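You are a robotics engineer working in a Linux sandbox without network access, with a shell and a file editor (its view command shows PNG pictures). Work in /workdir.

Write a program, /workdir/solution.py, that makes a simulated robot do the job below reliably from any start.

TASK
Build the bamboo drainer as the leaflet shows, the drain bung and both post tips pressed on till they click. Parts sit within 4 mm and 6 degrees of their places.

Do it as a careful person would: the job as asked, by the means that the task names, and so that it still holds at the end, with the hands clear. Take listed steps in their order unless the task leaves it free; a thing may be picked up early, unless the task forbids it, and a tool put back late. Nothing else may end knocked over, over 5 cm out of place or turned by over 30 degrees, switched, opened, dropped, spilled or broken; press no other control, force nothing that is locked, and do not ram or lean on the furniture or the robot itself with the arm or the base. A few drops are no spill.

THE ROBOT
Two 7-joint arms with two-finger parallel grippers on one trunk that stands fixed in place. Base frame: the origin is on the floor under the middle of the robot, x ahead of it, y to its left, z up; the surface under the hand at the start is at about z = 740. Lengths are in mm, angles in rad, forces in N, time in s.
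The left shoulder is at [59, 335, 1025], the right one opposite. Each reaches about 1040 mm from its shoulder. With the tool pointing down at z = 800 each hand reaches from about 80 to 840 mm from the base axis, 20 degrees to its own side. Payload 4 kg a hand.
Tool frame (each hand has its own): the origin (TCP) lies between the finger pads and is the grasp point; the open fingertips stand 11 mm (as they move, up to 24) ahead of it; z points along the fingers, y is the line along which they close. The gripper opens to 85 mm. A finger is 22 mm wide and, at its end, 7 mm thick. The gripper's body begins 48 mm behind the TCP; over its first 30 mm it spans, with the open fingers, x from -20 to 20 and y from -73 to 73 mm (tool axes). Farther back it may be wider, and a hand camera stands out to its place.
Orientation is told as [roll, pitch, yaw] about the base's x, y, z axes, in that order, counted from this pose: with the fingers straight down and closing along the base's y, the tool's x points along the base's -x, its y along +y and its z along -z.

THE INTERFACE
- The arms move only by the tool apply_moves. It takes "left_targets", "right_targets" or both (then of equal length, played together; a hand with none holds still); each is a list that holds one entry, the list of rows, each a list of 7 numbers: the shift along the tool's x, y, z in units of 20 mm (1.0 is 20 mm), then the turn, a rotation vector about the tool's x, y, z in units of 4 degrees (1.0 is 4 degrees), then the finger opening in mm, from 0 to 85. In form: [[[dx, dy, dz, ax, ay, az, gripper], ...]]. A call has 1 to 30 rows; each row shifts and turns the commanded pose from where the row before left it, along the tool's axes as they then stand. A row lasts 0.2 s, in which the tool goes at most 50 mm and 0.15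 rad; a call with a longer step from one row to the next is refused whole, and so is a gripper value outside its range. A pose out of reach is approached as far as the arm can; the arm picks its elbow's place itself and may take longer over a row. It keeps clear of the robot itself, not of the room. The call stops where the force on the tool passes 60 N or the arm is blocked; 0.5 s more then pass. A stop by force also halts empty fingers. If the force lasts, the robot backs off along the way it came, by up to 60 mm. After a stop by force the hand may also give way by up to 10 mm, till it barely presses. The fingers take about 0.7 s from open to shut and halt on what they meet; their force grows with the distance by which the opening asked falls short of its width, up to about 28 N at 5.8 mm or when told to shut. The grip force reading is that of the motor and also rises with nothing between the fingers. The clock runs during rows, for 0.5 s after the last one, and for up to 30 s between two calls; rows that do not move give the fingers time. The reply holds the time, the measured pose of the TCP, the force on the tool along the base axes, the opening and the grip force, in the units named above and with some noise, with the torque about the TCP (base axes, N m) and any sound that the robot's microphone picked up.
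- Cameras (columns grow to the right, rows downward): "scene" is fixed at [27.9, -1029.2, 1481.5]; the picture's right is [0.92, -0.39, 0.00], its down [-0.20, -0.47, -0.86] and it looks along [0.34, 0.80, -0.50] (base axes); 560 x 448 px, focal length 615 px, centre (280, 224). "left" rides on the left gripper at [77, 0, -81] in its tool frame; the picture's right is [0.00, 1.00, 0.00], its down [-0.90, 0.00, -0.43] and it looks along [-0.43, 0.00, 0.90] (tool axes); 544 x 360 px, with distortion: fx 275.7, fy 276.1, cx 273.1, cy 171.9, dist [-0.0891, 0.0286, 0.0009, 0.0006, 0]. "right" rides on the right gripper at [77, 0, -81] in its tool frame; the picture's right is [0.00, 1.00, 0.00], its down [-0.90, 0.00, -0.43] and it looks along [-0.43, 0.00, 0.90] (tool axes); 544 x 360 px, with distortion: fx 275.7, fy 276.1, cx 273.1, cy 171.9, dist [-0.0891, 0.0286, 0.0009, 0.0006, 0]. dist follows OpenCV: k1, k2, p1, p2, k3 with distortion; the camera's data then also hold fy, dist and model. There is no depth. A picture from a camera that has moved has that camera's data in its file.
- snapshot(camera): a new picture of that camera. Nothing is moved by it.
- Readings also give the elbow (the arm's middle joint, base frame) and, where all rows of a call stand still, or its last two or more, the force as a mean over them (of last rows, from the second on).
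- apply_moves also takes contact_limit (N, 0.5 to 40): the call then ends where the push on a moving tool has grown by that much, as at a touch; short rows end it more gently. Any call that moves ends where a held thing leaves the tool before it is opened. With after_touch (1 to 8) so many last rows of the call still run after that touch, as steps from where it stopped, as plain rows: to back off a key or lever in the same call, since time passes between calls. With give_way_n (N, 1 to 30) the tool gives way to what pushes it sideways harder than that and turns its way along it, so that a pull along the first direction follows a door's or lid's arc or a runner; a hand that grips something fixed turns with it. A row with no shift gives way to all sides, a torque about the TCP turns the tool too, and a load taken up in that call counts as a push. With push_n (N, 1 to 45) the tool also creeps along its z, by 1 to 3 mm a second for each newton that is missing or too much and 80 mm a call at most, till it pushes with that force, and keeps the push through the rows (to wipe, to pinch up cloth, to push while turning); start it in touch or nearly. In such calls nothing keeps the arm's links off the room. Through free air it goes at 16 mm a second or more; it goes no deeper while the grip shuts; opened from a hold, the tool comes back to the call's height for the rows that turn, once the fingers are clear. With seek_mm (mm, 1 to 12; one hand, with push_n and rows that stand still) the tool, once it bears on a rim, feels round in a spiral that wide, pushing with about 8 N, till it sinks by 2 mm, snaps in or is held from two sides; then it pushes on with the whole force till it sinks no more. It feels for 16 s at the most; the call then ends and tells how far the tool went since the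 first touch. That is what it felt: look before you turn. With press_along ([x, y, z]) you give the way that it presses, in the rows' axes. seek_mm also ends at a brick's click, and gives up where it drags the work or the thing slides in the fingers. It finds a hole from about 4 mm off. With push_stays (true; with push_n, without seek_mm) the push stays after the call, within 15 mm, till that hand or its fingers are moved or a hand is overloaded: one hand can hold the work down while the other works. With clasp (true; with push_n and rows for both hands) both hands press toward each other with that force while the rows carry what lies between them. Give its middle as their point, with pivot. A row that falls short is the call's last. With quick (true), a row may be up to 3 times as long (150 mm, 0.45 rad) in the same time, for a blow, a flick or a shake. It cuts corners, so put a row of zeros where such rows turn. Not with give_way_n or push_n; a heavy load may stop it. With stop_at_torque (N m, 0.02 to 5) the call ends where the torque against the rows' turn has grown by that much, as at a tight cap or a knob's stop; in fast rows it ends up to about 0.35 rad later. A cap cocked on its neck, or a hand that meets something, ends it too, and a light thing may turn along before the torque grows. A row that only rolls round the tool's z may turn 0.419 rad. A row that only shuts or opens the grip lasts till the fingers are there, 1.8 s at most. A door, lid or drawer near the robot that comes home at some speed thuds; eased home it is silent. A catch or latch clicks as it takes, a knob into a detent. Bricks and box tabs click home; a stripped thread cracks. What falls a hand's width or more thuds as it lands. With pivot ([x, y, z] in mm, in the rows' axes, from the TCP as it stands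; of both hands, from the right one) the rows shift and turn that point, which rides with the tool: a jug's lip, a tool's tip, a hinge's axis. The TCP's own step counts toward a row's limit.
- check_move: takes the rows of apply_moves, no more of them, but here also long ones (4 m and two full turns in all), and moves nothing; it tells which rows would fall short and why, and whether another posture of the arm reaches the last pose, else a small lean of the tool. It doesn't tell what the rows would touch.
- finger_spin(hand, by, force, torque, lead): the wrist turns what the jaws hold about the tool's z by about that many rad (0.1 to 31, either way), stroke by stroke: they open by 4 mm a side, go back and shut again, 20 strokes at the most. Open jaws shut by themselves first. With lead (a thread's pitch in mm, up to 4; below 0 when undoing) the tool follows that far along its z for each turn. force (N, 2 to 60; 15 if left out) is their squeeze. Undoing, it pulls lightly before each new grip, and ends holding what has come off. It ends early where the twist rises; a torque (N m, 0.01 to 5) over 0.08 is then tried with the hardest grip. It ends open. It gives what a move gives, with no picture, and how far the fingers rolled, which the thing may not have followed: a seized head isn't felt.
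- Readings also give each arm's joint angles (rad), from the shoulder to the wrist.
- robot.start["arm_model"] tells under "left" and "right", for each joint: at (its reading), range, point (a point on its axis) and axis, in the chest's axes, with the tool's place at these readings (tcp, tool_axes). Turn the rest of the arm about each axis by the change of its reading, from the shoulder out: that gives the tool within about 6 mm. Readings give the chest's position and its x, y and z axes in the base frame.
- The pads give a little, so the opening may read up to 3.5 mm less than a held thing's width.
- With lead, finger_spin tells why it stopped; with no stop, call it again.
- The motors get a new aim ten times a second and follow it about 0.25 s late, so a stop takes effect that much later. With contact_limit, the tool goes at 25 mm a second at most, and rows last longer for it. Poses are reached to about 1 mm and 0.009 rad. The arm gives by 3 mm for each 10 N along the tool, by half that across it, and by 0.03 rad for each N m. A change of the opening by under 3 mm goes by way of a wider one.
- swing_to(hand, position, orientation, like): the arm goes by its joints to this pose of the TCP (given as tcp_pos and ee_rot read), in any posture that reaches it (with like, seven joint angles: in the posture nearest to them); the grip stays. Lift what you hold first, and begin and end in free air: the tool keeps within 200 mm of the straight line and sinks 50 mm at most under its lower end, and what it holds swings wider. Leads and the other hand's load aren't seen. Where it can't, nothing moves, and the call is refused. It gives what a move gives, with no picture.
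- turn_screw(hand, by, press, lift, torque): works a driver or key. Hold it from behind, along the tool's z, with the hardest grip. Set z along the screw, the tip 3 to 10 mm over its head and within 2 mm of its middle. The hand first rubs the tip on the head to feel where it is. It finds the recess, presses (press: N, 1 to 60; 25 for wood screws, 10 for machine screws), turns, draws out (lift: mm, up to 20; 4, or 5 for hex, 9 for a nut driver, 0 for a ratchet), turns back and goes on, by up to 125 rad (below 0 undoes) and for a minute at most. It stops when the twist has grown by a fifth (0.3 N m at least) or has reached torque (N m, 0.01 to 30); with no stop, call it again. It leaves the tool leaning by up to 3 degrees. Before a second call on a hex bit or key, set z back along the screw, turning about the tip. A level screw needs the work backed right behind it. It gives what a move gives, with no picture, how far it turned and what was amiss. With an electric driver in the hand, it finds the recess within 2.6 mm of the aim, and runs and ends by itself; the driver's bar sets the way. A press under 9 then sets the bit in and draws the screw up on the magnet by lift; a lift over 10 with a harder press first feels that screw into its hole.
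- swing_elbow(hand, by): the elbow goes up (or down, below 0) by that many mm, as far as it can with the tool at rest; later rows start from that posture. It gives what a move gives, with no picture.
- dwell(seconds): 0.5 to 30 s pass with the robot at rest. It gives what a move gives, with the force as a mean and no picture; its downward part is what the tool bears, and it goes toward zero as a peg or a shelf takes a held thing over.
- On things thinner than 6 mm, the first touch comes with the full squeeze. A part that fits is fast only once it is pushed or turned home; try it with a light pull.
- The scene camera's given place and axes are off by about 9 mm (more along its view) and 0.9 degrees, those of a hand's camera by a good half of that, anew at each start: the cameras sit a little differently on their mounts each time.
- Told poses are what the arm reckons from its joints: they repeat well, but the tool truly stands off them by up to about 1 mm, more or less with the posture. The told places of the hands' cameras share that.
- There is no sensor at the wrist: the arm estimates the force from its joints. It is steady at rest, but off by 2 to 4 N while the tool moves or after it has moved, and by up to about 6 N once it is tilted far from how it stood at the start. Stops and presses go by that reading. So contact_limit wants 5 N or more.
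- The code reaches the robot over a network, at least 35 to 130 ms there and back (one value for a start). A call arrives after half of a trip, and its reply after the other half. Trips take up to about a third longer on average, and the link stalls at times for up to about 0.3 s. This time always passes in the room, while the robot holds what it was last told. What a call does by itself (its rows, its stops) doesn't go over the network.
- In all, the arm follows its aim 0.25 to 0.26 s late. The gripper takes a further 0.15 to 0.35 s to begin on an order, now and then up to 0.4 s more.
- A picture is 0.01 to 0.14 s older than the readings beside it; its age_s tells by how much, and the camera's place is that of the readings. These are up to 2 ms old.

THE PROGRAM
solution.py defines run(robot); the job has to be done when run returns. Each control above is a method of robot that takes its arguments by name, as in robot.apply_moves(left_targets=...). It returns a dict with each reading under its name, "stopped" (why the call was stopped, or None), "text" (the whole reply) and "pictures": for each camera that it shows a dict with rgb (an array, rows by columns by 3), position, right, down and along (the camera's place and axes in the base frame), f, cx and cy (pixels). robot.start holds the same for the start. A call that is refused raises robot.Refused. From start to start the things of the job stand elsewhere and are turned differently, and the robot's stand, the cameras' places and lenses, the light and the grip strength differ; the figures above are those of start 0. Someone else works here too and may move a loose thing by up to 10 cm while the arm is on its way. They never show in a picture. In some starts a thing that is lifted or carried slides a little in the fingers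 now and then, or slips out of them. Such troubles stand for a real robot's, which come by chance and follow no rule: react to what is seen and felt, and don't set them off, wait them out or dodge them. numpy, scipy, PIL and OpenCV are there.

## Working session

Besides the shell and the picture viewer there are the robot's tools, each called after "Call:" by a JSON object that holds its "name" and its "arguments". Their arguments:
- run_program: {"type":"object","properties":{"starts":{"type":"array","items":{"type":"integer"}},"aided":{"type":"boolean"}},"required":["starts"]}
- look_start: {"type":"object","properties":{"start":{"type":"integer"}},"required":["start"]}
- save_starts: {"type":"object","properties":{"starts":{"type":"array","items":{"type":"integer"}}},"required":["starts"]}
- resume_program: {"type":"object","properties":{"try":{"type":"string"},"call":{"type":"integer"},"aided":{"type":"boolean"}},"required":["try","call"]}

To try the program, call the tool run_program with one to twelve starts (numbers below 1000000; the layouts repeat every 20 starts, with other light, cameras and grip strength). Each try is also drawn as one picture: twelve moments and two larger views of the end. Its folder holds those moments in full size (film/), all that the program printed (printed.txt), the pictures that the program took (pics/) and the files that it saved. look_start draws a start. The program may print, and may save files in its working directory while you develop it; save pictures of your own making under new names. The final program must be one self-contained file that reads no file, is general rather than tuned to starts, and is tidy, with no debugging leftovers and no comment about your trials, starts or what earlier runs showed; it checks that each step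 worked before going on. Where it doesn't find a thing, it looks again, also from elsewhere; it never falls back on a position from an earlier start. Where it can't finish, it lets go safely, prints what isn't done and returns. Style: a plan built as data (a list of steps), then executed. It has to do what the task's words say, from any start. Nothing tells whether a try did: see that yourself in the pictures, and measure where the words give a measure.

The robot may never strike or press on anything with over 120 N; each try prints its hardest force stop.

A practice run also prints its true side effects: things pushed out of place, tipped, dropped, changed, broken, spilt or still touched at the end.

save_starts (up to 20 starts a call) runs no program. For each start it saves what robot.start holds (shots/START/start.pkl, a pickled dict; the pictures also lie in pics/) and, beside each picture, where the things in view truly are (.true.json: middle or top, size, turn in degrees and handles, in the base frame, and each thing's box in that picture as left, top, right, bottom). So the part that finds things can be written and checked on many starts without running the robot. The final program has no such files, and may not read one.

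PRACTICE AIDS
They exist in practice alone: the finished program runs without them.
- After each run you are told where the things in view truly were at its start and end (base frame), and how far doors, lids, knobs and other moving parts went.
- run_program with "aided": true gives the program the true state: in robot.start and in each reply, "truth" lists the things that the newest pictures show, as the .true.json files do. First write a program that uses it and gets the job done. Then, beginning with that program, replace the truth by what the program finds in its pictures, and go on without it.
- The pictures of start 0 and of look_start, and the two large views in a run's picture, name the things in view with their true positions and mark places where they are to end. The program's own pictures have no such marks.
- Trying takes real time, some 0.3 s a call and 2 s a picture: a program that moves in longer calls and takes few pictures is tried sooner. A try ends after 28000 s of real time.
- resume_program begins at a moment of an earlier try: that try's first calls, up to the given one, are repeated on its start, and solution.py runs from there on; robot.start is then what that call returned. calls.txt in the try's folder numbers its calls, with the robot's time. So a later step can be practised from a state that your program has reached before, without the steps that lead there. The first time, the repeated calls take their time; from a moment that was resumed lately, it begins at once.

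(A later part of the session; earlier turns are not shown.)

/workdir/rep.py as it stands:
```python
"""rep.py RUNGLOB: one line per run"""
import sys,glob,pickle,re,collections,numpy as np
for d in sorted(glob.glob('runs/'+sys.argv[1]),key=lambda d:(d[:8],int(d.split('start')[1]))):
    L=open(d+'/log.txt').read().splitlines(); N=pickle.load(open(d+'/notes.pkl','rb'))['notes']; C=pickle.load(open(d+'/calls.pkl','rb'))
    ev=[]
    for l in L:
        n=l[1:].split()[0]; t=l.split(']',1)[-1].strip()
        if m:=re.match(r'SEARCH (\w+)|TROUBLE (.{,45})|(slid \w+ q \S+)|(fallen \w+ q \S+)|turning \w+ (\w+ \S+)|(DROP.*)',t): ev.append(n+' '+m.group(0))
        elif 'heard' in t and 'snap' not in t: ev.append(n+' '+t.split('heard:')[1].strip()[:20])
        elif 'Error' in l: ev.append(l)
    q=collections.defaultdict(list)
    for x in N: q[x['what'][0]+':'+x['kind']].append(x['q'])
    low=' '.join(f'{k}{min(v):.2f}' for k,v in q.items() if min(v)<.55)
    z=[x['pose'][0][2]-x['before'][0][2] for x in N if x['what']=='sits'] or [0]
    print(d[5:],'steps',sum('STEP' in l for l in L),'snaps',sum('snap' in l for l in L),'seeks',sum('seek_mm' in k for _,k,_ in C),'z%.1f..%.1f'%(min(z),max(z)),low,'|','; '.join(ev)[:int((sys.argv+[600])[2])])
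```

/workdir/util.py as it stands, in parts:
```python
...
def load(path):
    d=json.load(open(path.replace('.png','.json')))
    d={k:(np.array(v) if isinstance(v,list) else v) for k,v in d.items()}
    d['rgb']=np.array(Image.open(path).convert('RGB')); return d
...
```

Call:
{"name": "run_program", "arguments": {"starts": [8,9,10,11,12,13,14,15,16,17,18,19], "aided": true}}

```text
start 8: the program ran to its end; ended at 826 s after 442 calls; force stops 0; side effects: none; picture: runs/015_start8/film.png
truly, at the start (base frame, mm): drainer base middle [533.0, 89.0, 753.0], turned -91.0 degrees; bamboo rail middle [319.0, 111.0, 751.0], turned -88.0 degrees; bamboo rail middle [366.0, 103.0, 751.0], turned -89.0 degrees; bamboo peg middle [314.0, 325.0, 790.0], turned -73.0 degrees; bamboo peg middle [354.0, 338.0, 790.0], turned -73.0 degrees; bamboo peg middle [394.0, 350.0, 790.0], turned -73.0 degrees; bamboo peg middle [434.0, 362.0, 790.0], turned -73.0 degrees; bamboo peg middle [474.0, 374.0, 790.0], turned -73.0 degrees; bamboo peg middle [326.0, 283.0, 790.0], turned -73.0 degrees; bamboo peg middle [367.0, 295.0, 790.0], turned -73.0 degrees; bamboo peg middle [407.0, 308.0, 790.0], turned -73.0 degrees; bamboo peg middle [447.0, 320.0, 790.0], turned -73.0 degrees; bamboo peg middle [487.0, 332.0, 790.0], turned -73.0 degrees; glass post middle [514.0, 386.0, 807.0], turned -73.0 degrees; glass post middle [527.0, 344.0, 807.0], turned -73.0 degrees; cutlery cup middle [548.0, -158.0, 784.0], turned 28.0 degrees
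truly, at the end (base frame, mm): drainer base middle [533.0, 91.0, 753.0], turned -92.0 degrees; bamboo rail middle [589.0, 124.0, 756.0], turned -92.0 degrees; bamboo rail middle [479.0, 127.0, 756.0], turned -91.0 degrees; bamboo peg middle [481.0, 207.0, 790.0], turned -77.0 degrees; bamboo peg middle [479.0, 128.0, 790.0], turned -62.0 degrees; bamboo peg middle [477.0, 48.0, 790.0], turned -92.0 degrees; bamboo peg middle [590.0, 164.0, 790.0], turned -62.0 degrees; bamboo peg middle [588.0, 84.0, 790.0], turned -32.0 degrees; bamboo peg middle [480.0, 168.0, 790.0], turned -91.0 degrees; bamboo peg middle [478.0, 88.0, 790.0], turned -66.0 degrees; bamboo peg middle [592.0, 204.0, 790.0], turned -76.0 degrees; bamboo peg middle [590.0, 124.0, 790.0], turned -77.0 degrees; bamboo peg middle [587.0, 44.0, 790.0], turned -61.0 degrees; glass post middle [462.0, -15.0, 807.0], turned -131.0 degrees; glass post middle [518.0, -17.0, 807.0], turned -122.0 degrees; cutlery cup middle [587.0, -18.0, 789.0], turned 41.0 degrees
other rail: the part slipped out of the fingers

start 9: the program ran to its end; ended at 711 s after 407 calls; force stops 0; side effects: none; picture: runs/015_start9/film.png
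truly, at the start (base frame, mm): drainer base middle [501.0, 8.0, 753.0], turned -92.0 degrees; bamboo rail middle [260.0, 44.0, 751.0], turned 88.0 degrees; bamboo rail middle [326.0, 52.0, 751.0], turned -83.0 degrees; bamboo peg middle [303.0, 261.0, 790.0], turned -84.0 degrees; bamboo peg middle [345.0, 266.0, 790.0], turned -84.0 degrees; bamboo peg middle [387.0, 270.0, 790.0], turned -84.0 degrees; bamboo peg middle [429.0, 275.0, 790.0], turned -84.0 degrees; bamboo peg middle [470.0, 279.0, 790.0], turned -84.0 degrees; bamboo peg middle [308.0, 218.0, 790.0], turned -84.0 degrees; bamboo peg middle [350.0, 222.0, 790.0], turned -84.0 degrees; bamboo peg middle [391.0, 227.0, 790.0], turned -84.0 degrees; bamboo peg middle [433.0, 231.0, 790.0], turned -84.0 degrees; bamboo peg middle [475.0, 235.0, 790.0], turned -84.0 degrees; glass post middle [512.0, 284.0, 807.0], turned -84.0 degrees; glass post middle [517.0, 240.0, 807.0], turned -84.0 degrees; cutlery cup middle [444.0, -196.0, 784.0], turned -5.0 degrees
truly, at the end (base frame, mm): drainer base middle [499.0, 8.0, 753.0], turned -92.0 degrees; bamboo rail middle [555.0, 41.0, 756.0], turned 88.0 degrees; bamboo rail middle [445.0, 45.0, 756.0], turned -92.0 degrees; bamboo peg middle [448.0, 124.0, 790.0], turned -77.0 degrees; bamboo peg middle [446.0, 45.0, 790.0], turned -58.0 degrees; bamboo peg middle [443.0, -35.0, 790.0], turned -104.0 degrees; bamboo peg middle [557.0, 80.0, 790.0], turned -62.0 degrees; bamboo peg middle [554.0, 0.0, 790.0], turned -33.0 degrees; bamboo peg middle [447.0, 85.0, 790.0], turned -89.0 degrees; bamboo peg middle [444.0, 5.0, 790.0], turned -81.0 degrees; bamboo peg middle [559.0, 120.0, 790.0], turned -78.0 degrees; bamboo peg middle [555.0, 40.0, 790.0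], turned -79.0 degrees; bamboo peg middle [552.0, -40.0, 790.0], turned -62.0 degrees; glass post middle [427.0, -97.0, 807.0], turned -123.0 degrees; glass post middle [483.0, -100.0, 807.0], turned -135.0 degrees; cutlery cup middle [551.0, -102.0, 789.0], turned 6.0 degrees

start 10: the program ran to its end; ended at 1285 s after 565 calls; force stops 0; side effects: none; picture: runs/015_start10/film.png
truly, at the start (base frame, mm): drainer base middle [526.0, -111.0, 753.0], turned -99.0 degrees; bamboo rail middle [302.0, -18.0, 751.0], turned -101.0 degrees; bamboo rail middle [367.0, -148.0, 751.0], turned -86.0 degrees; bamboo peg middle [335.0, 174.0, 790.0], turned -87.0 degrees; bamboo peg middle [377.0, 176.0, 790.0], turned -87.0 degrees; bamboo peg middle [419.0, 178.0, 790.0], turned -87.0 degrees; bamboo peg middle [461.0, 180.0, 790.0], turned -87.0 degrees; bamboo peg middle [503.0, 182.0, 790.0], turned -87.0 degrees; bamboo peg middle [337.0, 130.0, 790.0], turned -87.0 degrees; bamboo peg middle [379.0, 132.0, 790.0], turned -87.0 degrees; bamboo peg middle [421.0, 134.0, 790.0], turned -87.0 degrees; bamboo peg middle [463.0, 136.0, 790.0], turned -87.0 degrees; bamboo peg middle [505.0, 138.0, 790.0], turned -87.0 degrees; glass post middle [545.0, 184.0, 807.0], turned -87.0 degrees; glass post middle [547.0, 140.0, 807.0], turned -87.0 degrees; cutlery cup middle [600.0, -361.0, 784.0], turned 127.0 degrees
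truly, at the end (base frame, mm): drainer base middle [532.0, -109.0, 753.0], turned -97.0 degrees; bamboo rail middle [318.0, -67.0, 751.0], turned -15.0 degrees; bamboo rail middle [591.0, -81.0, 756.0], turned -97.0 degrees; bamboo peg middle [335.0, 174.0, 790.0], turned -87.0 degrees; bamboo peg middle [377.0, 176.0, 790.0], turned -87.0 degrees; bamboo peg middle [419.0, 178.0, 790.0], turned -87.0 degrees; bamboo peg middle [461.0, 180.0, 790.0], turned -87.0 degrees; bamboo peg middle [503.0, 182.0, 790.0], turned -87.0 degrees; bamboo peg middle [337.0, 130.0, 790.0], turned -87.0 degrees; bamboo peg middle [379.0, 132.0, 790.0], turned -87.0 degrees; bamboo peg middle [421.0, 134.0, 790.0], turned -87.0 degrees; bamboo peg middle [463.0, 136.0, 790.0], turned -87.0 degrees; bamboo peg middle [505.0, 138.0, 790.0], turned -87.0 degrees; glass post middle [545.0, 184.0, 807.0], turned -87.0 degrees; glass post middle [547.0, 140.0, 807.0], turned -87.0 degrees; cutlery cup middle [600.0, -361.0, 784.0], turned 127.0 degrees
drain bung: the part slipped out of the fingers
drain bung: the bung was not found again
other rail: the rail did not come over its place
other rail: the rail did not come over its place
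other rail: the rail did not come over its place
other rail: the rail did not come over its place
other rail: the rail did not come over its place
other rail: the rail did not come over its place
Stopped: the other rail could not be fitted. Not done: other rail, peg 1 of the cup-side rail, peg 2 of the cup-side rail, peg 3 of the cup-side rail, peg 4 of the cup-side rail, peg 5 of the cup-side rail, peg 1 of the other rail, peg 2 of the other rail, peg 3 of the other rail, peg 4 of the other rail, peg 5 of the other rail, cup, divider, post 1, post 2, tip of post 1, tip of post 2.

start 11: the program ran to its end; ended at 837 s after 465 calls; force stops 0; side effects: none; picture: runs/015_start11/film.png
truly, at the start (base frame, mm): drainer base middle [481.0, 88.0, 753.0], turned -90.0 degrees; bamboo rail middle [252.0, 153.0, 751.0], turned -97.0 degrees; bamboo rail middle [314.0, 23.0, 751.0], turned 89.0 degrees; bamboo peg middle [273.0, 380.0, 790.0], turned -91.0 degrees; bamboo peg middle [315.0, 379.0, 790.0], turned -91.0 degrees; bamboo peg middle [357.0, 379.0, 790.0], turned -91.0 degrees; bamboo peg middle [399.0, 378.0, 790.0], turned -91.0 degrees; bamboo peg middle [441.0, 377.0, 790.0], turned -91.0 degrees; bamboo peg middle [273.0, 336.0, 790.0], turned -91.0 degrees; bamboo peg middle [315.0, 335.0, 790.0], turned -91.0 degrees; bamboo peg middle [357.0, 335.0, 790.0], turned -91.0 degrees; bamboo peg middle [399.0, 334.0, 790.0], turned -91.0 degrees; bamboo peg middle [441.0, 333.0, 790.0], turned -91.0 degrees; glass post middle [483.0, 377.0, 807.0], turned -91.0 degrees; glass post middle [483.0, 333.0, 807.0], turned -91.0 degrees; cutlery cup middle [476.0, -119.0, 784.0], turned -72.0 degrees
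truly, at the end (base frame, mm): drainer base middle [483.0, 87.0, 753.0], turned -91.0 degrees; bamboo rail middle [539.0, 121.0, 756.0], turned -91.0 degrees; bamboo rail middle [429.0, 123.0, 756.0], turned 89.0 degrees; bamboo peg middle [430.0, 203.0, 790.0], turned -63.0 degrees; bamboo peg middle [429.0, 123.0, 790.0], turned -57.0 degrees; bamboo peg middle [427.0, 43.0, 790.0], turned -102.0 degrees; bamboo peg middle [539.0, 161.0, 790.0], turned -62.0 degrees; bamboo peg middle [539.0, 81.0, 790.0], turned 164.0 degrees; bamboo peg middle [430.0, 163.0, 790.0], turned -87.0 degrees; bamboo peg middle [428.0, 83.0, 790.0], turned -79.0 degrees; bamboo peg middle [540.0, 201.0, 790.0], turned -77.0 degrees; bamboo peg middle [539.0, 121.0, 790.0], turned -76.0 degrees; bamboo peg middle [538.0, 41.0, 790.0], turned -91.0 degrees; glass post middle [414.0, -20.0, 807.0], turned -136.0 degrees; glass post middle [470.0, -21.0, 807.0], turned -135.0 degrees; cutlery cup middle [538.0, -22.0, 789.0], turned -56.0 degrees

start 12: the program ran to its end; ended at 715 s after 405 calls; force stops 0; side effects: none; picture: runs/015_start12/film.png
truly, at the start (base frame, mm): drainer base middle [454.0, 9.0, 753.0], turned -89.0 degrees; bamboo rail middle [243.0, -65.0, 751.0], turned 97.0 degrees; bamboo rail middle [296.0, 52.0, 751.0], turned -90.0 degrees; bamboo peg middle [250.0, 249.0, 790.0], turned -91.0 degrees; bamboo peg middle [292.0, 248.0, 790.0], turned -91.0 degrees; bamboo peg middle [334.0, 247.0, 790.0], turned -91.0 degrees; bamboo peg middle [376.0, 247.0, 790.0], turned -91.0 degrees; bamboo peg middle [418.0, 246.0, 790.0], turned -91.0 degrees; bamboo peg middle [249.0, 205.0, 790.0], turned -91.0 degrees; bamboo peg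 middle [291.0, 204.0, 790.0], turned -91.0 degrees; bamboo peg middle [333.0, 203.0, 790.0], turned -91.0 degrees; bamboo peg middle [375.0, 203.0, 790.0], turned -91.0 degrees; bamboo peg middle [417.0, 202.0, 790.0], turned -91.0 degrees; glass post middle [460.0, 245.0, 807.0], turned -91.0 degrees; glass post middle [459.0, 201.0, 807.0], turned -91.0 degrees; cutlery cup middle [484.0, -213.0, 784.0], turned 137.0 degrees
truly, at the end (base frame, mm): drainer base middle [456.0, 9.0, 753.0], turned -89.0 degrees; bamboo rail middle [400.0, 43.0, 756.0], turned 92.0 degrees; bamboo rail middle [510.0, 45.0, 756.0], turned -88.0 degrees; bamboo peg middle [397.0, 123.0, 790.0], turned 151.0 degrees; bamboo peg middle [399.0, 43.0, 790.0], turned -58.0 degrees; bamboo peg middle [402.0, -37.0, 790.0], turned -103.0 degrees; bamboo peg middle [508.0, 85.0, 790.0], turned -59.0 degrees; bamboo peg middle [511.0, 5.0, 790.0], turned -29.0 degrees; bamboo peg middle [398.0, 83.0, 790.0], turned 151.0 degrees; bamboo peg middle [401.0, 3.0, 790.0], turned -74.0 degrees; bamboo peg middle [507.0, 125.0, 790.0], turned -74.0 degrees; bamboo peg middle [510.0, 45.0, 790.0], turned -74.0 degrees; bamboo peg middle [512.0, -35.0, 790.0], turned -119.0 degrees; glass post middle [391.0, -101.0, 807.0], turned -134.0 degrees; glass post middle [447.0, -99.0, 807.0], turned -134.0 degrees; cutlery cup middle [515.0, -97.0, 789.0], turned 154.0 degrees

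start 13: the program ran to its end; ended at 1663 s after 682 calls; force stops 0; side effects: none; picture: runs/015_start13/film.png
truly, at the start (base frame, mm): drainer base middle [488.0, 106.0, 753.0], turned -86.0 degrees; bamboo rail middle [243.0, 220.0, 751.0], turned -98.0 degrees; bamboo rail middle [322.0, -8.0, 751.0], turned -84.0 degrees; bamboo peg middle [355.0, 347.0, 790.0], turned -84.0 degrees; bamboo peg middle [397.0, 351.0, 790.0], turned -84.0 degrees; bamboo peg middle [439.0, 355.0, 790.0], turned -84.0 degrees; bamboo peg middle [481.0, 359.0, 790.0], turned -84.0 degrees; bamboo peg middle [523.0, 363.0, 790.0], turned -84.0 degrees; bamboo peg middle [360.0, 303.0, 790.0], turned -84.0 degrees; bamboo peg middle [402.0, 307.0, 790.0], turned -84.0 degrees; bamboo peg middle [443.0, 311.0, 790.0], turned -84.0 degrees; bamboo peg middle [485.0, 316.0, 790.0], turned -84.0 degrees; bamboo peg middle [527.0, 320.0, 790.0], turned -84.0 degrees; glass post middle [564.0, 368.0, 807.0], turned -84.0 degrees; glass post middle [569.0, 324.0, 807.0], turned -84.0 degrees; cutlery cup middle [596.0, -147.0, 784.0], turned 55.0 degrees
truly, at the end (base frame, mm): drainer base middle [488.0, 108.0, 753.0], turned -86.0 degrees; bamboo rail middle [431.0, 139.0, 756.0], turned -86.0 degrees; bamboo rail middle [540.0, 147.0, 756.0], turned -86.0 degrees; bamboo peg middle [425.0, 219.0, 790.0], turned -85.0 degrees; bamboo peg middle [431.0, 139.0, 790.0], turned -56.0 degrees; bamboo peg middle [436.0, 60.0, 790.0], turned -99.0 degrees; bamboo peg middle [538.0, 187.0, 790.0], turned -57.0 degrees; bamboo peg middle [543.0, 107.0, 790.0], turned 170.0 degrees; bamboo peg middle [428.0, 179.0, 790.0], turned -85.0 degrees; bamboo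 peg middle [433.0, 99.0, 790.0], turned -72.0 degrees; bamboo peg middle [535.0, 227.0, 790.0], turned -56.0 degrees; bamboo peg middle [540.0, 147.0, 790.0], turned -72.0 degrees; bamboo peg middle [546.0, 67.0, 790.0], turned -56.0 degrees; glass post middle [564.0, 367.0, 807.0], turned -84.0 degrees; glass post middle [568.0, 324.0, 807.0], turned -84.0 degrees; cutlery cup middle [551.0, 4.0, 789.0], turned 75.0 degrees
cup-side rail: the part slipped out of the fingers
divider: the divider slipped out of the fingers
divider: the right hand did not arrive (out of reach)
divider: the right hand did not arrive (out of reach)
divider: the part slipped out of the fingers
divider: the part slipped out of the fingers
divider: the divider was not found again
Stopped: the divider could not be fitted. Not done: divider, post 1, post 2, tip of post 1, tip of post 2.

start 14: the program ran to its end; ended at 742 s after 410 calls; force stops 0; side effects: none; picture: runs/015_start14/film.png
truly, at the start (base frame, mm): drainer base middle [460.0, -40.0, 753.0], turned -92.0 degrees; bamboo rail middle [238.0, 6.0, 751.0], turned -95.0 degrees; bamboo rail middle [298.0, 0.0, 751.0], turned -90.0 degrees; bamboo peg middle [324.0, 233.0, 790.0], turned -90.0 degrees; bamboo peg middle [366.0, 233.0, 790.0], turned -90.0 degrees; bamboo peg middle [408.0, 233.0, 790.0], turned -90.0 degrees; bamboo peg middle [450.0, 233.0, 790.0], turned -90.0 degrees; bamboo peg middle [492.0, 233.0, 790.0], turned -90.0 degrees; bamboo peg middle [324.0, 189.0, 790.0], turned -90.0 degrees; bamboo peg middle [366.0, 189.0, 790.0], turned -90.0 degrees; bamboo peg middle [408.0, 189.0, 790.0], turned -90.0 degrees; bamboo peg middle [450.0, 189.0, 790.0], turned -90.0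 degrees; bamboo peg middle [492.0, 189.0, 790.0], turned -90.0 degrees; glass post middle [534.0, 233.0, 807.0], turned -90.0 degrees; glass post middle [534.0, 189.0, 807.0], turned -90.0 degrees; cutlery cup middle [588.0, -263.0, 784.0], turned -35.0 degrees
truly, at the end (base frame, mm): drainer base middle [460.0, -42.0, 753.0], turned -92.0 degrees; bamboo rail middle [516.0, -10.0, 756.0], turned -93.0 degrees; bamboo rail middle [406.0, -6.0, 756.0], turned -92.0 degrees; bamboo peg middle [408.0, 74.0, 790.0], turned -77.0 degrees; bamboo peg middle [406.0, -6.0, 790.0], turned -63.0 degrees; bamboo peg middle [403.0, -85.0, 790.0], turned -106.0 degrees; bamboo peg middle [517.0, 31.0, 790.0], turned -58.0 degrees; bamboo peg middle [514.0, -49.0, 790.0], turned -35.0 degrees; bamboo peg middle [407.0, 34.0, 790.0], turned -91.0 degrees; bamboo peg middle [404.0, -45.0, 790.0], turned -78.0 degrees; bamboo peg middle [520.0, 70.0, 790.0], turned -73.0 degrees; bamboo peg middle [516.0, -9.0, 790.0], turned -79.0 degrees; glass post middle [388.0, -147.0, 807.0], turned -137.0 degrees; glass post middle [444.0, -149.0, 807.0], turned -137.0 degrees; cutlery cup middle [512.0, -152.0, 789.0], turned -9.0 degrees; cup divider middle [511.0, -152.0, 803.0], turned 177.0 degrees

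start 15: the program ran to its end; ended at 1114 s after 596 calls; force stops 0; side effects: none; picture: runs/015_start15/film.png
truly, at the start (base frame, mm): drainer base middle [458.0, 102.0, 753.0], turned -92.0 degrees; bamboo rail middle [256.0, 83.0, 751.0], turned -90.0 degrees; bamboo rail middle [307.0, 102.0, 751.0], turned -92.0 degrees; bamboo peg middle [261.0, 341.0, 790.0], turned -86.0 degrees; bamboo peg middle [303.0, 345.0, 790.0], turned -86.0 degrees; bamboo peg middle [345.0, 348.0, 790.0], turned -86.0 degrees; bamboo peg middle [387.0, 351.0, 790.0], turned -86.0 degrees; bamboo peg middle [429.0, 355.0, 790.0], turned -86.0 degrees; bamboo peg middle [265.0, 298.0, 790.0], turned -86.0 degrees; bamboo peg middle [307.0, 301.0, 790.0], turned -86.0 degrees; bamboo peg middle [348.0, 304.0, 790.0], turned -86.0 degrees; bamboo peg middle [390.0, 307.0, 790.0], turned -86.0 degrees; bamboo peg middle [432.0, 311.0, 790.0], turned -86.0 degrees; glass post middle [471.0, 358.0, 807.0], turned -86.0 degrees; glass post middle [474.0, 314.0, 807.0], turned -86.0 degrees; cutlery cup middle [536.0, -121.0, 784.0], turned -50.0 degrees
truly, at the end (base frame, mm): drainer base middle [459.0, 102.0, 753.0], turned -92.0 degrees; bamboo rail middle [515.0, 134.0, 756.0], turned -92.0 degrees; bamboo rail middle [405.0, 140.0, 756.0], turned -92.0 degrees; bamboo peg middle [408.0, 220.0, 790.0], turned -63.0 degrees; bamboo peg middle [405.0, 140.0, 790.0], turned -77.0 degrees; bamboo peg middle [402.0, 60.0, 790.0], turned -92.0 degrees; bamboo peg middle [517.0, 174.0, 790.0], turned -62.0 degrees; bamboo peg middle [513.0, 95.0, 790.0], turned 164.0 degrees; bamboo peg middle [406.0, 180.0, 790.0], turned -32.0 degrees; bamboo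 peg middle [403.0, 100.0, 790.0], turned -79.0 degrees; bamboo peg middle [517.0, 214.0, 790.0], turned -77.0 degrees; bamboo peg middle [515.0, 134.0, 790.0], turned -78.0 degrees; bamboo peg middle [512.0, 55.0, 790.0], turned -62.0 degrees; glass post middle [386.0, -3.0, 807.0], turned -137.0 degrees; glass post middle [442.0, -6.0, 807.0], turned -138.0 degrees; cutlery cup middle [510.0, -9.0, 789.0], turned -44.0 degrees
other rail: the rail did not come over its place
other rail: the rail did not come over its place
other rail: the rail did not come over its place
other rail: the rail did not come over its place

start 16: the program ran to its end; ended at 722 s after 411 calls; force stops 0; side effects: none; picture: runs/015_start16/film.png
truly, at the start (base frame, mm): drainer base middle [533.0, 80.0, 753.0], turned -91.0 degrees; bamboo rail middle [308.0, 156.0, 751.0], turned -105.0 degrees; bamboo rail middle [400.0, 74.0, 751.0], turned -91.0 degrees; bamboo peg middle [320.0, 339.0, 790.0], turned -77.0 degrees; bamboo peg middle [361.0, 349.0, 790.0], turned -77.0 degrees; bamboo peg middle [402.0, 358.0, 790.0], turned -77.0 degrees; bamboo peg middle [443.0, 367.0, 790.0], turned -77.0 degrees; bamboo peg middle [484.0, 376.0, 790.0], turned -77.0 degrees; bamboo peg middle [330.0, 296.0, 790.0], turned -77.0 degrees; bamboo peg middle [371.0, 306.0, 790.0], turned -77.0 degrees; bamboo peg middle [412.0, 315.0, 790.0], turned -77.0 degrees; bamboo peg middle [453.0, 324.0, 790.0], turned -77.0 degrees; bamboo peg middle [494.0, 333.0, 790.0], turned -77.0 degrees; glass post middle [525.0, 385.0, 807.0], turned -77.0 degrees; glass post middle [535.0, 342.0, 807.0], turned -77.0 degrees; cutlery cup middle [569.0, -119.0, 784.0], turned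 -85.0 degrees
truly, at the end (base frame, mm): drainer base middle [534.0, 82.0, 753.0], turned -90.0 degrees; bamboo rail middle [479.0, 117.0, 756.0], turned -90.0 degrees; bamboo rail middle [589.0, 117.0, 756.0], turned -90.0 degrees; bamboo peg middle [478.0, 197.0, 790.0], turned -75.0 degrees; bamboo peg middle [479.0, 117.0, 790.0], turned -61.0 degrees; bamboo peg middle [479.0, 37.0, 790.0], turned -91.0 degrees; bamboo peg middle [589.0, 157.0, 790.0], turned -59.0 degrees; bamboo peg middle [588.0, 77.0, 790.0], turned -45.0 degrees; bamboo peg middle [479.0, 157.0, 790.0], turned -90.0 degrees; bamboo peg middle [479.0, 77.0, 790.0], turned -75.0 degrees; bamboo peg middle [589.0, 197.0, 790.0], turned -75.0 degrees; bamboo peg middle [589.0, 117.0, 790.0], turned -79.0 degrees; bamboo peg middle [588.0, 37.0, 790.0], turned -57.0 degrees; glass post middle [465.0, -26.0, 807.0], turned -135.0 degrees; glass post middle [521.0, -26.0, 807.0], turned -135.0 degrees; cutlery cup middle [589.0, -27.0, 789.0], turned -85.0 degrees

start 17: the program ran to its end; ended at 953 s after 537 calls; force stops 0; side effects: none; picture: runs/015_start17/film.png
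truly, at the start (base frame, mm): drainer base middle [529.0, 7.0, 753.0], turned -92.0 degrees; bamboo rail middle [281.0, 43.0, 751.0], turned 87.0 degrees; bamboo rail middle [378.0, 41.0, 751.0], turned -87.0 degrees; bamboo peg middle [371.0, 263.0, 790.0], turned -92.0 degrees; bamboo peg middle [413.0, 261.0, 790.0], turned -92.0 degrees; bamboo peg middle [455.0, 260.0, 790.0], turned -92.0 degrees; bamboo peg middle [497.0, 258.0, 790.0], turned -92.0 degrees; bamboo peg middle [539.0, 257.0, 790.0], turned -92.0 degrees; bamboo peg middle [370.0, 219.0, 790.0], turned -92.0 degrees; bamboo peg middle [412.0, 217.0, 790.0], turned -92.0 degrees; bamboo peg middle [454.0, 216.0, 790.0], turned -92.0 degrees; bamboo peg middle [495.0, 214.0, 790.0], turned -92.0 degrees; bamboo peg middle [537.0, 213.0, 790.0], turned -92.0 degrees; glass post middle [581.0, 255.0, 807.0], turned -92.0 degrees; glass post middle [579.0, 211.0, 807.0], turned -92.0 degrees; cutlery cup middle [340.0, -255.0, 784.0], turned 49.0 degrees
truly, at the end (base frame, mm): drainer base middle [529.0, 8.0, 753.0], turned -91.0 degrees; bamboo rail middle [585.0, 42.0, 756.0], turned 89.0 degrees; bamboo rail middle [475.0, 44.0, 756.0], turned -91.0 degrees; bamboo peg middle [476.0, 124.0, 790.0], turned -77.0 degrees; bamboo peg middle [475.0, 44.0, 790.0], turned -61.0 degrees; bamboo peg middle [474.0, -36.0, 790.0], turned -105.0 degrees; bamboo peg middle [586.0, 82.0, 790.0], turned -62.0 degrees; bamboo peg middle [584.0, 2.0, 790.0], turned -32.0 degrees; bamboo peg middle [476.0, 84.0, 790.0], turned -91.0 degrees; bamboo peg middle [474.0, 4.0, 790.0], turned -77.0 degrees; bamboo peg middle [587.0, 122.0, 790.0], turned -77.0 degrees; bamboo peg middle [585.0, 42.0, 790.0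], turned -77.0 degrees; bamboo peg middle [583.0, -38.0, 790.0], turned -61.0 degrees; glass post middle [459.0, -99.0, 807.0], turned -136.0 degrees; glass post middle [515.0, -100.0, 807.0], turned -137.0 degrees; cutlery cup middle [583.0, -101.0, 789.0], turned 65.0 degrees
other rail: the rail did not come over its place
other rail: the rail did not come over its place
other rail: the rail did not come over its place

start 18: the program ran to its end; ended at 692 s after 398 calls; force stops 0; side effects: none; picture: runs/015_start18/film.png
truly, at the start (base frame, mm): drainer base middle [528.0, 0.0, 753.0], turned -95.0 degrees; bamboo rail middle [309.0, 47.0, 751.0], turned -101.0 degrees; bamboo rail middle [379.0, 23.0, 751.0], turned -93.0 degrees; bamboo peg middle [363.0, 246.0, 790.0], turned -78.0 degrees; bamboo peg middle [404.0, 255.0, 790.0], turned -78.0 degrees; bamboo peg middle [445.0, 264.0, 790.0], turned -78.0 degrees; bamboo peg middle [486.0, 273.0, 790.0], turned -78.0 degrees; bamboo peg middle [527.0, 282.0, 790.0], turned -78.0 degrees; bamboo peg middle [372.0, 203.0, 790.0], turned -78.0 degrees; bamboo peg middle [413.0, 212.0, 790.0], turned -78.0 degrees; bamboo peg middle [454.0, 221.0, 790.0], turned -78.0 degrees; bamboo peg middle [495.0, 230.0, 790.0], turned -78.0 degrees; bamboo peg middle [536.0, 239.0, 790.0], turned -78.0 degrees; glass post middle [568.0, 291.0, 807.0], turned -78.0 degrees; glass post middle [577.0, 248.0, 807.0], turned -78.0 degrees; cutlery cup middle [723.0, -214.0, 784.0], turned -157.0 degrees
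truly, at the end (base frame, mm): drainer base middle [528.0, 1.0, 753.0], turned -95.0 degrees; bamboo rail middle [477.0, 41.0, 756.0], turned -95.0 degrees; bamboo rail middle [586.0, 31.0, 756.0], turned -95.0 degrees; bamboo peg middle [483.0, 121.0, 790.0], turned -65.0 degrees; bamboo peg middle [476.0, 41.0, 790.0], turned -65.0 degrees; bamboo peg middle [470.0, -39.0, 790.0], turned -95.0 degrees; bamboo peg middle [589.0, 70.0, 790.0], turned -65.0 degrees; bamboo peg middle [583.0, -10.0, 790.0], turned -36.0 degrees; bamboo peg middle [480.0, 81.0, 790.0], turned -96.0 degrees; bamboo peg middle [473.0, 1.0, 790.0], turned -81.0 degrees; bamboo peg middle [593.0, 110.0, 790.0], turned -80.0 degrees; bamboo peg middle [586.0, 30.0, 790.0], turned -81.0 degrees; bamboo peg middle [579.0, -49.0, 790.0], turned -65.0 degrees; glass post middle [450.0, -101.0, 807.0], turned -126.0 degrees; glass post middle [507.0, -106.0, 807.0], turned -140.0 degrees; cutlery cup middle [574.0, -112.0, 789.0], turned -156.0 degrees

start 19: the program ran to its end; ended at 12 s after 7 calls; force stops 0; side effects: none; picture: runs/015_start19/film.png
truly, at the start (base frame, mm): drainer base middle [488.0, -1.0, 753.0], turned -93.0 degrees; bamboo rail middle [272.0, -14.0, 751.0], turned 96.0 degrees; bamboo rail middle [344.0, 48.0, 751.0], turned -94.0 degrees; bamboo peg middle [288.0, 259.0, 790.0], turned -80.0 degrees; bamboo peg middle [329.0, 266.0, 790.0], turned -80.0 degrees; bamboo peg middle [371.0, 273.0, 790.0], turned -80.0 degrees; bamboo peg middle [412.0, 280.0, 790.0], turned -80.0 degrees; bamboo peg middle [454.0, 288.0, 790.0], turned -80.0 degrees; bamboo peg middle [296.0, 215.0, 790.0], turned -80.0 degrees; bamboo peg middle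 [337.0, 223.0, 790.0], turned -80.0 degrees; bamboo peg middle [378.0, 230.0, 790.0], turned -80.0 degrees; bamboo peg middle [420.0, 237.0, 790.0], turned -80.0 degrees; bamboo peg middle [461.0, 244.0, 790.0], turned -80.0 degrees; glass post middle [495.0, 295.0, 807.0], turned -80.0 degrees; glass post middle [503.0, 251.0, 807.0], turned -80.0 degrees; cutlery cup middle [523.0, -216.0, 784.0], turned -24.0 degrees
truly, at the end (base frame, mm): drainer base middle [488.0, -1.0, 753.0], turned -93.0 degrees; bamboo rail middle [272.0, -14.0, 751.0], turned 96.0 degrees; bamboo rail middle [344.0, 48.0, 751.0], turned -94.0 degrees; bamboo peg middle [288.0, 259.0, 790.0], turned -80.0 degrees; bamboo peg middle [329.0, 266.0, 790.0], turned -80.0 degrees; bamboo peg middle [371.0, 273.0, 790.0], turned -80.0 degrees; bamboo peg middle [412.0, 280.0, 790.0], turned -80.0 degrees; bamboo peg middle [454.0, 288.0, 790.0], turned -80.0 degrees; bamboo peg middle [296.0, 215.0, 790.0], turned -80.0 degrees; bamboo peg middle [337.0, 223.0, 790.0], turned -80.0 degrees; bamboo peg middle [378.0, 230.0, 790.0], turned -80.0 degrees; bamboo peg middle [420.0, 237.0, 790.0], turned -80.0 degrees; bamboo peg middle [461.0, 244.0, 790.0], turned -80.0 degrees; glass post middle [495.0, 295.0, 807.0], turned -80.0 degrees; glass post middle [503.0, 251.0, 807.0], turned -80.0 degrees; cutlery cup middle [523.0, -216.0, 784.0], turned -24.0 degrees
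Stopped: the left hand did not arrive (out of reach). Not done: drain bung, cup-side rail, other rail, peg 1 of the cup-side rail, peg 2 of the cup-side rail, peg 3 of the cup-side rail, peg 4 of the cup-side rail, peg 5 of the cup-side rail, peg 1 of the other rail, peg 2 of the other rail, peg 3 of the other rail, peg 4 of the other rail, peg 5 of the other rail, cup, divider, post 1, post 2, tip of post 1, tip of post 2.
```

```bash
cd /workdir; python rep.py '015*' 1500; ./lg 015_start19 0 20
```

```text
015_start8 steps 19 snaps 3 seeks 2 z-0.9..0.9 l:base0.54 l:rail0.00 | 92 TROUBLE the part slipped out of the fingers; 93 SEARCH rail; 106 fallen rail q 0.99; 109 SEARCH rail; 122 fallen rail q 0.99
015_start9 steps 19 snaps 3 seeks 2 z-1.0..0.8 h:peg0.44 h:post0.55 | 172 slid peg q 0.76
015_start10 steps 3 snaps 1 seeks 0 z1.2..1.5 l:bung0.09 f:bung0.46 l:base0.00 h:rail0.26 | 51 thud | stopped in ro; 51 TROUBLE the part slipped out of the fingers; 52 SEARCH bung; 70 fallen bung q 0.67; 82 fallen bung q 0.64; 94 fallen bung q 0.46; 106 fallen bung q 0.57; 119 fallen bung q 0.47; 140 TROUBLE the bung was not found again; 142 SEARCH bung; 155 fallen bung q 0.54; 167 fallen bung q 0.5; 179 fallen bung q 0.73; 179 turning bung left 19.62; 183 SEARCH bung; 197 fallen bung q 0.57; 209 fallen bung q 0.65; 221 fallen bung q 0.64; 233 fallen bung q 0.91; 233 turning bung right 27.99; 246 SEARCH bung; 259 fallen bung q 0.99; 310 SEARCH base; 320 SEARCH base; 330 SEARCH base; 340 SEARCH base; 347 TROUBLE the rail did not come over its place; 351 SEARCH base; 361 SEARCH base; 371 SEARCH base; 385 slid rail q 0.82; 386 SEARCH base; 393 TROUBLE the rail did not come over its place; 397 SEARCH base; 407 SEARCH base; 417 SEARCH base; 427 SEARCH base; 434 TROUBLE the rail did not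 come over its place; 438 SEARCH base; 448 SEARCH base; 458 SEARCH base; 468 SEARCH base; 475 TROUBLE the rail did not come over its place; 479 SEARCH base; 489 SEARCH base; 499 SEARCH base; 509 SEARCH base; 516 TROUBLE the rail did not come over its place; 520 SEARCH base; 530 SEARCH base; 540 SEARCH base; 550 SEARCH base; 557 TROUBLE the rail did not come over its place
015_start11 steps 19 snaps 3 seeks 2 z-1.1..0.9 l:base0.33 l:rail0.48 h:peg0.38 | 95 SEARCH base; 239 SEARCH rail; 239 SEARCH base; 255 SEARCH rail; 255 SEARCH base; 271 SEARCH rail; 271 SEARCH base; 328 slid peg q 0.88
015_start12 steps 19 snaps 3 seeks 1 z-1.4..1.2 h:peg0.44 | 266 slid peg q 0.93
015_start13 steps 15 snaps 1 seeks 1 z-0.7..1.6 l:base0.15 l:rail0.01 h:peg0.44 l:cup0.00 l:divider0.23 f:divider0.00 f:cup0.00 | 67 SEARCH rail; 80 fallen rail q 0.89; 90 TROUBLE the part slipped out of the fingers; 91 SEARCH rail; 103 fallen rail q 0.91; 134 SEARCH base; 317 slid peg q 0.82; 372 thud; 373 TROUBLE the divider slipped out of the fingers; 374 SEARCH divider; 386 fallen divider q 0.93; 386 turning divider right 11.35; 396 TROUBLE the right hand did not arrive (out of reach); 398 TROUBLE the right hand did not arrive (out of reach); 401 SEARCH cup; 401 SEARCH base; 431 fallen cup q 0.0; 438 thud | stopped in ro; 438 TROUBLE the part slipped out of the fingers; 439 SEARCH divider; 451 fallen divider q 0.83; 451 turning divider left 13.02; 466 SEARCH divider; 485 TROUBLE the part slipped out of the fingers; 486 SEARCH divider; 523 fallen divider q 0.0; 529 fallen divider q 0.4; 542 fallen divider q 0.0; 555 fallen divider q 0.38; 561 fallen divider q 0.32; 574 fallen divider q 0.0; 587 fallen divider q 0.55; 587 turning divider left 16.89; 590 SEARCH divider; 610 fallen divider q 0.0; 624 fallen divider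 q 0.35; 642 fallen divider q 0.37; 673 fallen divider q 0.4; 679 fallen divider q 0.46; 679 TROUBLE the divider was not found again
015_start14 steps 19 snaps 3 seeks 1 z-1.9..0.7 l:base0.39 | 93 SEARCH base
015_start15 steps 19 snaps 3 seeks 0 z-0.7..1.2 l:base0.11 h:rail0.50 h:peg0.44 s:peg0.48 | 95 SEARCH base; 105 SEARCH base; 115 SEARCH base; 125 SEARCH base; 132 TROUBLE the rail did not come over its place; 136 SEARCH base; 146 SEARCH base; 156 SEARCH base; 166 SEARCH base; 173 TROUBLE the rail did not come over its place; 177 SEARCH base; 187 SEARCH base; 197 SEARCH base; 207 SEARCH base; 214 TROUBLE the rail did not come over its place; 218 SEARCH base; 228 SEARCH base; 238 SEARCH base; 248 SEARCH base; 255 TROUBLE the rail did not come over its place; 259 SEARCH base; 269 SEARCH base; 279 SEARCH base; 440 slid peg q 0.88
015_start16 steps 19 snaps 3 seeks 2 z-0.9..1.0 h:peg0.38 | 251 slid peg q 0.79
015_start17 steps 19 snaps 3 seeks 1 z-0.9..0.6 l:base0.03 h:peg0.50 s:divider0.52 | 93 SEARCH base; 103 SEARCH base; 113 SEARCH base; 123 SEARCH base; 130 TROUBLE the rail did not come over its place; 134 SEARCH base; 144 SEARCH base; 154 SEARCH base; 164 SEARCH base; 171 TROUBLE the rail did not come over its place; 175 SEARCH base; 185 SEARCH base; 195 SEARCH base; 205 SEARCH base; 212 TROUBLE the rail did not come over its place; 216 SEARCH base
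015_start18 steps 19 snaps 3 seeks 0 z-1.3..0.8 l:base0.49 | 
015_start19 steps 0 snaps 0 seeks 0 z0.0..0.0  | 
1 travel z 325.4 j [-0.54 0.2 0.12 1.52 -0.03 1.42 2.57] elbow 1436.9
2 travel z 271.9 j [1.88 -0.67 1.01 1.86 0.56 1.66 1.89] elbow 1357.0
4 travel z 340.0 j [2.52 -0.84 1.6 1.18 0.87 1.81 2.18] elbow 1310.0
7 travel z 340.0 j [1.58 -0.75 1.38 1.55 0.73 1.72 1.78] elbow 1338.1
```

```bash
cd /workdir && cat > q.py <<'E'
import pickle,numpy as np,glob
np.set_printoptions(suppress=True,precision=2,linewidth=200)
for s in range(20):
    d=pickle.load(open(f'shots/{s}/start.pkl','rb'))
    print(s,np.array(d['left_joint angles']),np.round(d['left_tcp_pos']),np.round(d['left_elbow']),'|',np.array(d['right_joint angles']),np.round(d['right_tcp_pos']),np.round(d['right_elbow']))
print(np.array(d['arm_model']['left']['range']).tolist())
C=pickle.load(open('runs/015_start19/calls.pkl','rb'))
for n,k,d in C[1:]:
    if n!='snapshot': print(n,list(k),np.array(d['left_joint angles']),d['left_tcp_pos'],d['left_ee_rot'],d['left_elbow'],d['stopped'])
print(C[6][2]['text'])
E
python q.py
```

```text
0 [-0.27  0.56 -0.85  1.54  0.43  1.24  2.49] [503. 209. 976.] [ 268.  395. 1384.] | [ 0.06  0.6  -0.68  1.23  0.36  1.43  2.45] [ 530. -119. 1022.] [ 295. -324. 1374.]
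1 [-0.59  0.36 -0.99  1.47  0.3   1.47  2.74] [ 460.  289. 1082.] [ 175.  417. 1420.] | [-0.04  0.54 -0.7   1.28  0.34  1.44  2.51] [ 520. -157. 1040.] [ 272. -346. 1388.]
2 [-0.47  0.67 -1.25  1.5   0.63  1.43  2.33] [ 495.  224. 1010.] [ 284.  453. 1359.] | [ 0.03  0.57 -0.59  1.37  0.32  1.3   2.51] [ 524. -144.  989.] [ 283. -329. 1382.]
3 [-0.7   0.42 -1.17  1.51  0.39  1.47  2.67] [ 456.  295. 1073.] [ 181.  445. 1411.] | [ 0.4   0.44 -0.3   1.38  0.13  1.34  2.44] [ 456.  -65. 1026.] [ 225. -267. 1407.]
4 [ 0.52  0.43  0.97  1.37 -0.35  1.52 -2.71] [ 507.  374. 1079.] [ 219.  249. 1406.] | [ 0.13  0.63 -0.58  1.29  0.34  1.32  2.44] [ 533. -103.  982.] [ 304. -305. 1367.]
5 [ 0.65  0.46  1.12  1.47 -0.42  1.47 -2.67] [ 500.  359. 1054.] [ 219.  221. 1399.] | [ 0.04  0.58 -0.57  1.39  0.32  1.27  2.5 ] [ 524. -143.  979.] [ 286. -326. 1380.]
6 [-0.75  0.7  -1.29  1.47  0.67  1.47  2.61] [ 516.  356. 1012.] [ 249.  520. 1349.] | [ 0.14  0.56 -0.52  1.22  0.27  1.42  2.52] [ 530. -119. 1027.] [ 281. -306. 1382.]
7 [ 0.7   0.49  1.12  1.42 -0.44  1.5  -2.75] [ 513.  320. 1058.] [ 221.  205. 1393.] | [ 0.01  0.56 -0.62  1.35  0.33  1.34  2.51] [ 523. -148. 1004.] [ 280. -335. 1384.]
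8 [ 0.33  0.39  0.68  1.64 -0.26  1.2  -2.74] [488. 393. 988.] [ 217.  284. 1413.] | [ 0.81  0.38 -0.    1.45  0.    1.32  2.33] [ 376.    3. 1028.] [ 171. -222. 1416.]
9 [-0.64  0.76 -1.22  1.48  0.71  1.4   2.54] [535. 326. 976.] [ 283.  507. 1335.] | [ 0.19  0.41 -0.52  1.42  0.2   1.37  2.42] [ 449.  -97. 1043.] [ 221. -305. 1413.]
10 [ 0.02  0.32 -0.61  1.46  0.18  1.42  2.51] [ 437.  146. 1072.] [ 188.  334. 1426.] | [-0.44  0.58 -1.16  1.42  0.53  1.48  2.44] [ 495. -227. 1046.] [ 259. -434. 1381.]
11 [-0.28  0.43  0.48  1.31 -0.2   1.45 -2.39] [ 463.  593. 1057.] [ 230.  385. 1406.] | [ 0.77  0.39 -0.06  1.51  0.02  1.24  2.31] [ 376.    1. 1003.] [ 180. -222. 1414.]
12 [-0.56  0.62 -0.99  1.41  0.52  1.38  2.69] [ 536.  324. 1005.] [ 260.  464. 1370.] | [ 0.2   0.42 -0.54  1.4   0.21  1.38  2.41] [ 450.  -91. 1044.] [ 226. -303. 1411.]
13 [ 0.07  0.31  0.58  1.52 -0.17  1.37 -2.61] [ 460.  477. 1050.] [ 191.  328. 1425.] | [ 0.62  0.29 -0.15  1.53  0.04  1.33  2.37] [ 373.  -47. 1044.] [ 160. -265. 1428.]
14 [-0.56  0.47 -1.05  1.6   0.41  1.32  2.6 ] [ 469.  274. 1018.] [ 211.  436. 1403.] | [-0.24  0.56 -0.89  1.46  0.44  1.32  2.46] [ 508. -194.  999.] [ 273. -390. 1383.]
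15 [-0.03  0.19  0.4   1.6  -0.07  1.37 -2.71] [ 423.  462. 1064.] [ 142.  338. 1438.] | [ 0.78  0.34 -0.01  1.35  0.01  1.46  2.35] [ 376.  -10. 1076.] [ 162. -237. 1422.]
16 [-0.13  0.5   0.66  1.38 -0.3   1.36 -2.35] [ 484.  576. 1014.] [ 263.  363. 1392.] | [ 0.81  0.39 -0.02  1.41  0.01  1.34  2.31] [ 376.   15. 1033.] [ 175. -217. 1413.]
17 [-0.72  0.52 -1.28  1.58  0.51  1.42  2.53] [ 460.  289. 1038.] [ 208.  472. 1392.] | [ 0.6   0.27 -0.16  1.51  0.04  1.36  2.37] [ 373.  -52. 1054.] [ 156. -270. 1430.]
18 [-0.5   0.47 -1.04  1.49  0.41  1.42  2.58] [ 479.  257. 1047.] [ 218.  426. 1403.] | [ 0.25  0.42 -0.47  1.41  0.19  1.36  2.42] [ 451.  -85. 1036.] [ 224. -294. 1411.]
19 [ 2.36 -0.86  1.42  1.68  0.85  1.61  2.17] [ 464.  283. 1012.] [ 291.  544. 1304.] | [ 0.27  0.39 -0.42  1.34  0.16  1.44  2.46] [ 451.  -91. 1065.] [ 213. -293. 1415.]
[[-3.05433, 3.05433], [-2.19911, 2.19911], [-3.05433, 3.05433], [0.03491, 2.53073], [-3.05433, 3.05433], [-2.04204, 2.04204], [-3.05433, 3.05433]]
apply_moves ['right_targets'] [ 2.36 -0.86  1.42  1.68  0.85  1.61  2.17] [464.1, 282.8, 1011.9] [0.0, 0.0, 0.0] [290.0, 544.1, 1303.9] None
apply_moves ['left_targets'] [ 1.88 -0.67  1.01  1.86  0.56  1.66  1.89] [330.2, 319.9, 1080.3] [-0.002, -0.003, 0.325] [146.1, 573.1, 1357.0] None
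apply_moves ['left_targets'] [ 2.52 -0.84  1.6   1.18  0.87  1.81  2.18] [559.9, 320.2, 1079.2] [0.005, 0.007, 0.339] [318.1, 501.0, 1310.0] None
apply_moves ['left_targets'] [ 3.06 -0.9   1.67  0.96  0.95  1.86  2.16] [560.0, 99.8, 1080.1] [-0.005, -0.004, 0.047] [384.9, 343.9, 1292.0] None
apply_moves ['left_targets'] [ 1.58 -0.75  1.38  1.55  0.73  1.72  1.78] [381.3, 561.3, 1079.7] [-0.002, 0.003, 1.22] [74.1, 611.1, 1338.1] None
t: 8.9
left_tcp_pos: [560.0, 99.8, 1080.1]
left_ee_rot: [-0.005, -0.004, 0.047]
left_contact_force: [-0.9, 1.6, 0.2]
left_ft_torque: [-0.16, -0.26, 0.07]
left_opening: 85.2
left_finger_force: 0.1
left_joint angles: [3.06, -0.897, 1.67, 0.958, 0.953, 1.864, 2.159]
left_elbow: [384.9, 343.9, 1292.0]
left hand out of reach, approached as far as the arm can: row 7 (row 7: joint 1 at its end (1 is at the shoulder); short by 29.0 mm and 0.035 rad)
right_tcp_pos: [379.6, -560.4, 1080.2]
right_ee_rot: [0.0, 0.0, -1.222]
right_contact_force: [0.8, -0.5, 0.6]
right_ft_torque: [0.1, 0.26, 0.08]
right_opening: 85.2
right_finger_force: 0.1
right_joint angles: [-0.536, 0.197, 0.115, 1.527, -0.024, 1.419, 2.573]
right_elbow: [129.1, -376.8, 1436.9]
left joints allow a turn about the tool's z of: [0.873, -5.236]
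chest position: [-0.0, 0.0, 1024.9]
chest axes: [[1.0, -0.0001, 0.0], [0.0001, 1.0, 0.0], [0.0, 0.0, 1.0]]
```

```bash
cd /workdir && W=170 ./lg 015_start17 80 104; echo; W=170 ./lg 015_start17 214 235; echo; W=170 ./lg 015_start11 236 290 travel
```

```text
81 sits rail q 1.0 d [0.15 0.8 0.54] [-0.08 0. -0.1] at [586.1 42.1 745.5]
81 STEP other rail
81 grasp rail right 1.01 [378.01 40.7 768.74] [0. 0. -86.77]
84 travel z 141.74 j [1.04 0.7 0.28 1.68 -0.25 0.79 0.98] elbow 1343.8
85 locate rail q 0.98 d [0.43 0.13 0.] [0. 0. -0.09] at [378.4 40.8 740.]
88 shut 23.9 25.2 miss [0.1 0.03 -0.71] force [-3. 0.6 0.7]
92 travel z 159.76 j [0.91 0.82 0.32 1.41 -0.28 0.95 1.03] elbow 1311.0
93 locate base q 0.03 d [0.6 -0.02 0.] [0. 0. 0.08] at [530.7 7.6 740.]
93 held rail q 0.67 d [-0.04 0.09 -0.53] [-0.01 -0.36 -0.02] at [474.9 43.1 790.6]
93 SEARCH base [530.1 7.64 740.]
95 travel z 159.56 j [0.66 0.57 -0.05 1.23 0.02 1.35 2.43] elbow 1380.0
97 travel z 260.0 j [0.81 0.81 0.35 0.79 -0.26 1.57 0.85] elbow 1312.1
99 travel z 259.26 j [0.82 0.81 0.75 0.9 -0.52 1.58 -0.84] elbow 1311.0
100 locate base q 0.71 d [-0.18 0.21 0.] [0. 0. -0.01] at [529.9 7.9 740.]
102 travel z 157.92 j [0.86 0.81 0.24 1.41 -0.23 0.94 0.99] elbow 1312.0
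103 locate base q 0.11 d [0.76 -4.99 0.] [0. 0. 0.15] at [530.7 2.9 740.]
103 held rail q 0.68 d [0.01 -0. -0.01] [-0.01 0. 0.01] at [476.2 43.9 789.3]
103 SEARCH base [529.92 7.86 740.]

215 travel z 157.97 j [0.38 0.93 -0.68 1.38 0.62 1.05 0.37] elbow 1279.0
216 locate base q 0.11 d [0.71 0.48 0.] [0. 0. 0.18] at [530.7 8.6 740.]
216 held rail q 0.69 d [-0. -0. 0.] [-0.01 0. -0.] at [476.3 44.3 788.5]
216 SEARCH base [529.99 8.12 740.]
218 travel z 157.46 j [0.17 0.83 -1.16 1.21 0.74 1.54 1.94] elbow 1315.0
220 travel z 259.86 j [0.46 0.9 -0.72 0.76 0.55 1.62 0.48] elbow 1290.9
222 travel z 259.96 j [0.39 0.79 -0.36 0.87 0.26 1.52 -1.25] elbow 1322.9
223 locate base q 0.71 d [-0.17 -0.47 0.] [0. 0. 0.11] at [529.8 7.7 740.]
225 travel z 157.97 j [0.34 0.96 -0.78 1.38 0.7 1.08 0.33] elbow 1268.9
226 locate base q 0.48 d [0.73 -0.02 0.] [0. 0. -0.02] at [530.5 7.6 740.]
226 held rail q 0.66 d [-0.01 -0. 0.01] [-0.01 -0.01 0.] at [476.1 43.3 788.2]
229 down [0.34 0.06 0.37] [-1.6 1.1 3.3]
230 pressed [476.27 43.73 774.26] [-2.9 -0.7 10.3]
231 in [0.29 -0.09 0.57] [-1.1 1.8 2.8]
234 sits rail q 1.0 d [-0.27 -0.28 0.48] [-0.08 -0.15 0.24] at [476.1 43.6 745.5]
234 STEP peg 1 of the cup-side rail
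234 grasp peg left 2.11 [537.48 213.03 829.14] [0. 0. -2.16]

239 locate rail q 0.54 d [0.41 -0.34 0.] [0. 0. -0.46] at [427.1 121.9 745.8]
239 held peg q 0.89 d [-0.14 -0.11 -0.03] [0.14 -0.3 0.] at [427. 83.1 796.1]
239 SEARCH rail [426.66 122.23 745.77]
239 SEARCH base [482.14 87.85 740.]
246 locate base q 0.81 d [-0.83 -0.77 0.] [0. 0. 0.08] at [481.3 87.1 740.]
252 locate rail q 0.82 d [0.89 0.77 -0.] [-0. 0. -0.61] at [426.7 122.2 745.8]
255 locate rail q 0.5 d [0.41 -0.03 0.] [0. -0. 0.1] at [427.1 122.1 745.8]
255 held peg q 0.89 d [-0.04 0. 0.] [0.05 0.14 0.] at [425.9 81.5 795.5]
255 SEARCH rail [426.67 122.16 745.77]
255 SEARCH base [481.32 87.08 740.]
262 locate base q 0.78 d [-0.15 0.1 0.] [0. 0. 0.02] at [481.2 87.2 740.]
268 locate rail q 0.84 d [0.17 -0.29 0.] [0. 0. -0.01] at [426.7 121.9 745.8]
271 locate rail q 0.48 d [0.37 0.3 0.] [0. 0. -0.03] at [427. 122.2 745.8]
271 held peg q 0.78 d [0. 0. 0.02] [-0. 0.05 0.02] at [425.4 81.7 795.5]
271 SEARCH rail [426.68 121.95 745.77]
271 SEARCH base [481.16 87.18 740.]
278 locate base q 0.78 d [0.25 0.2 0.] [0. 0. 0.05] at [481.4 87.4 740.]
284 locate rail q 0.86 d [-0.23 -0.03 0.] [0. -0. -0.02] at [426.7 122.1 745.8]
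287 locate rail q 0.57 d [0.48 0.01 0.] [0. -0. 0.03] at [427.2 122.1 745.8]
287 held peg q 0.78 d [-0. -0.01 0.05] [-0.02 0.01 0.02] at [425.6 82.1 796.5]
290 down [0.68 0.38 20.05] [-0.3 0.4 0.3]
```

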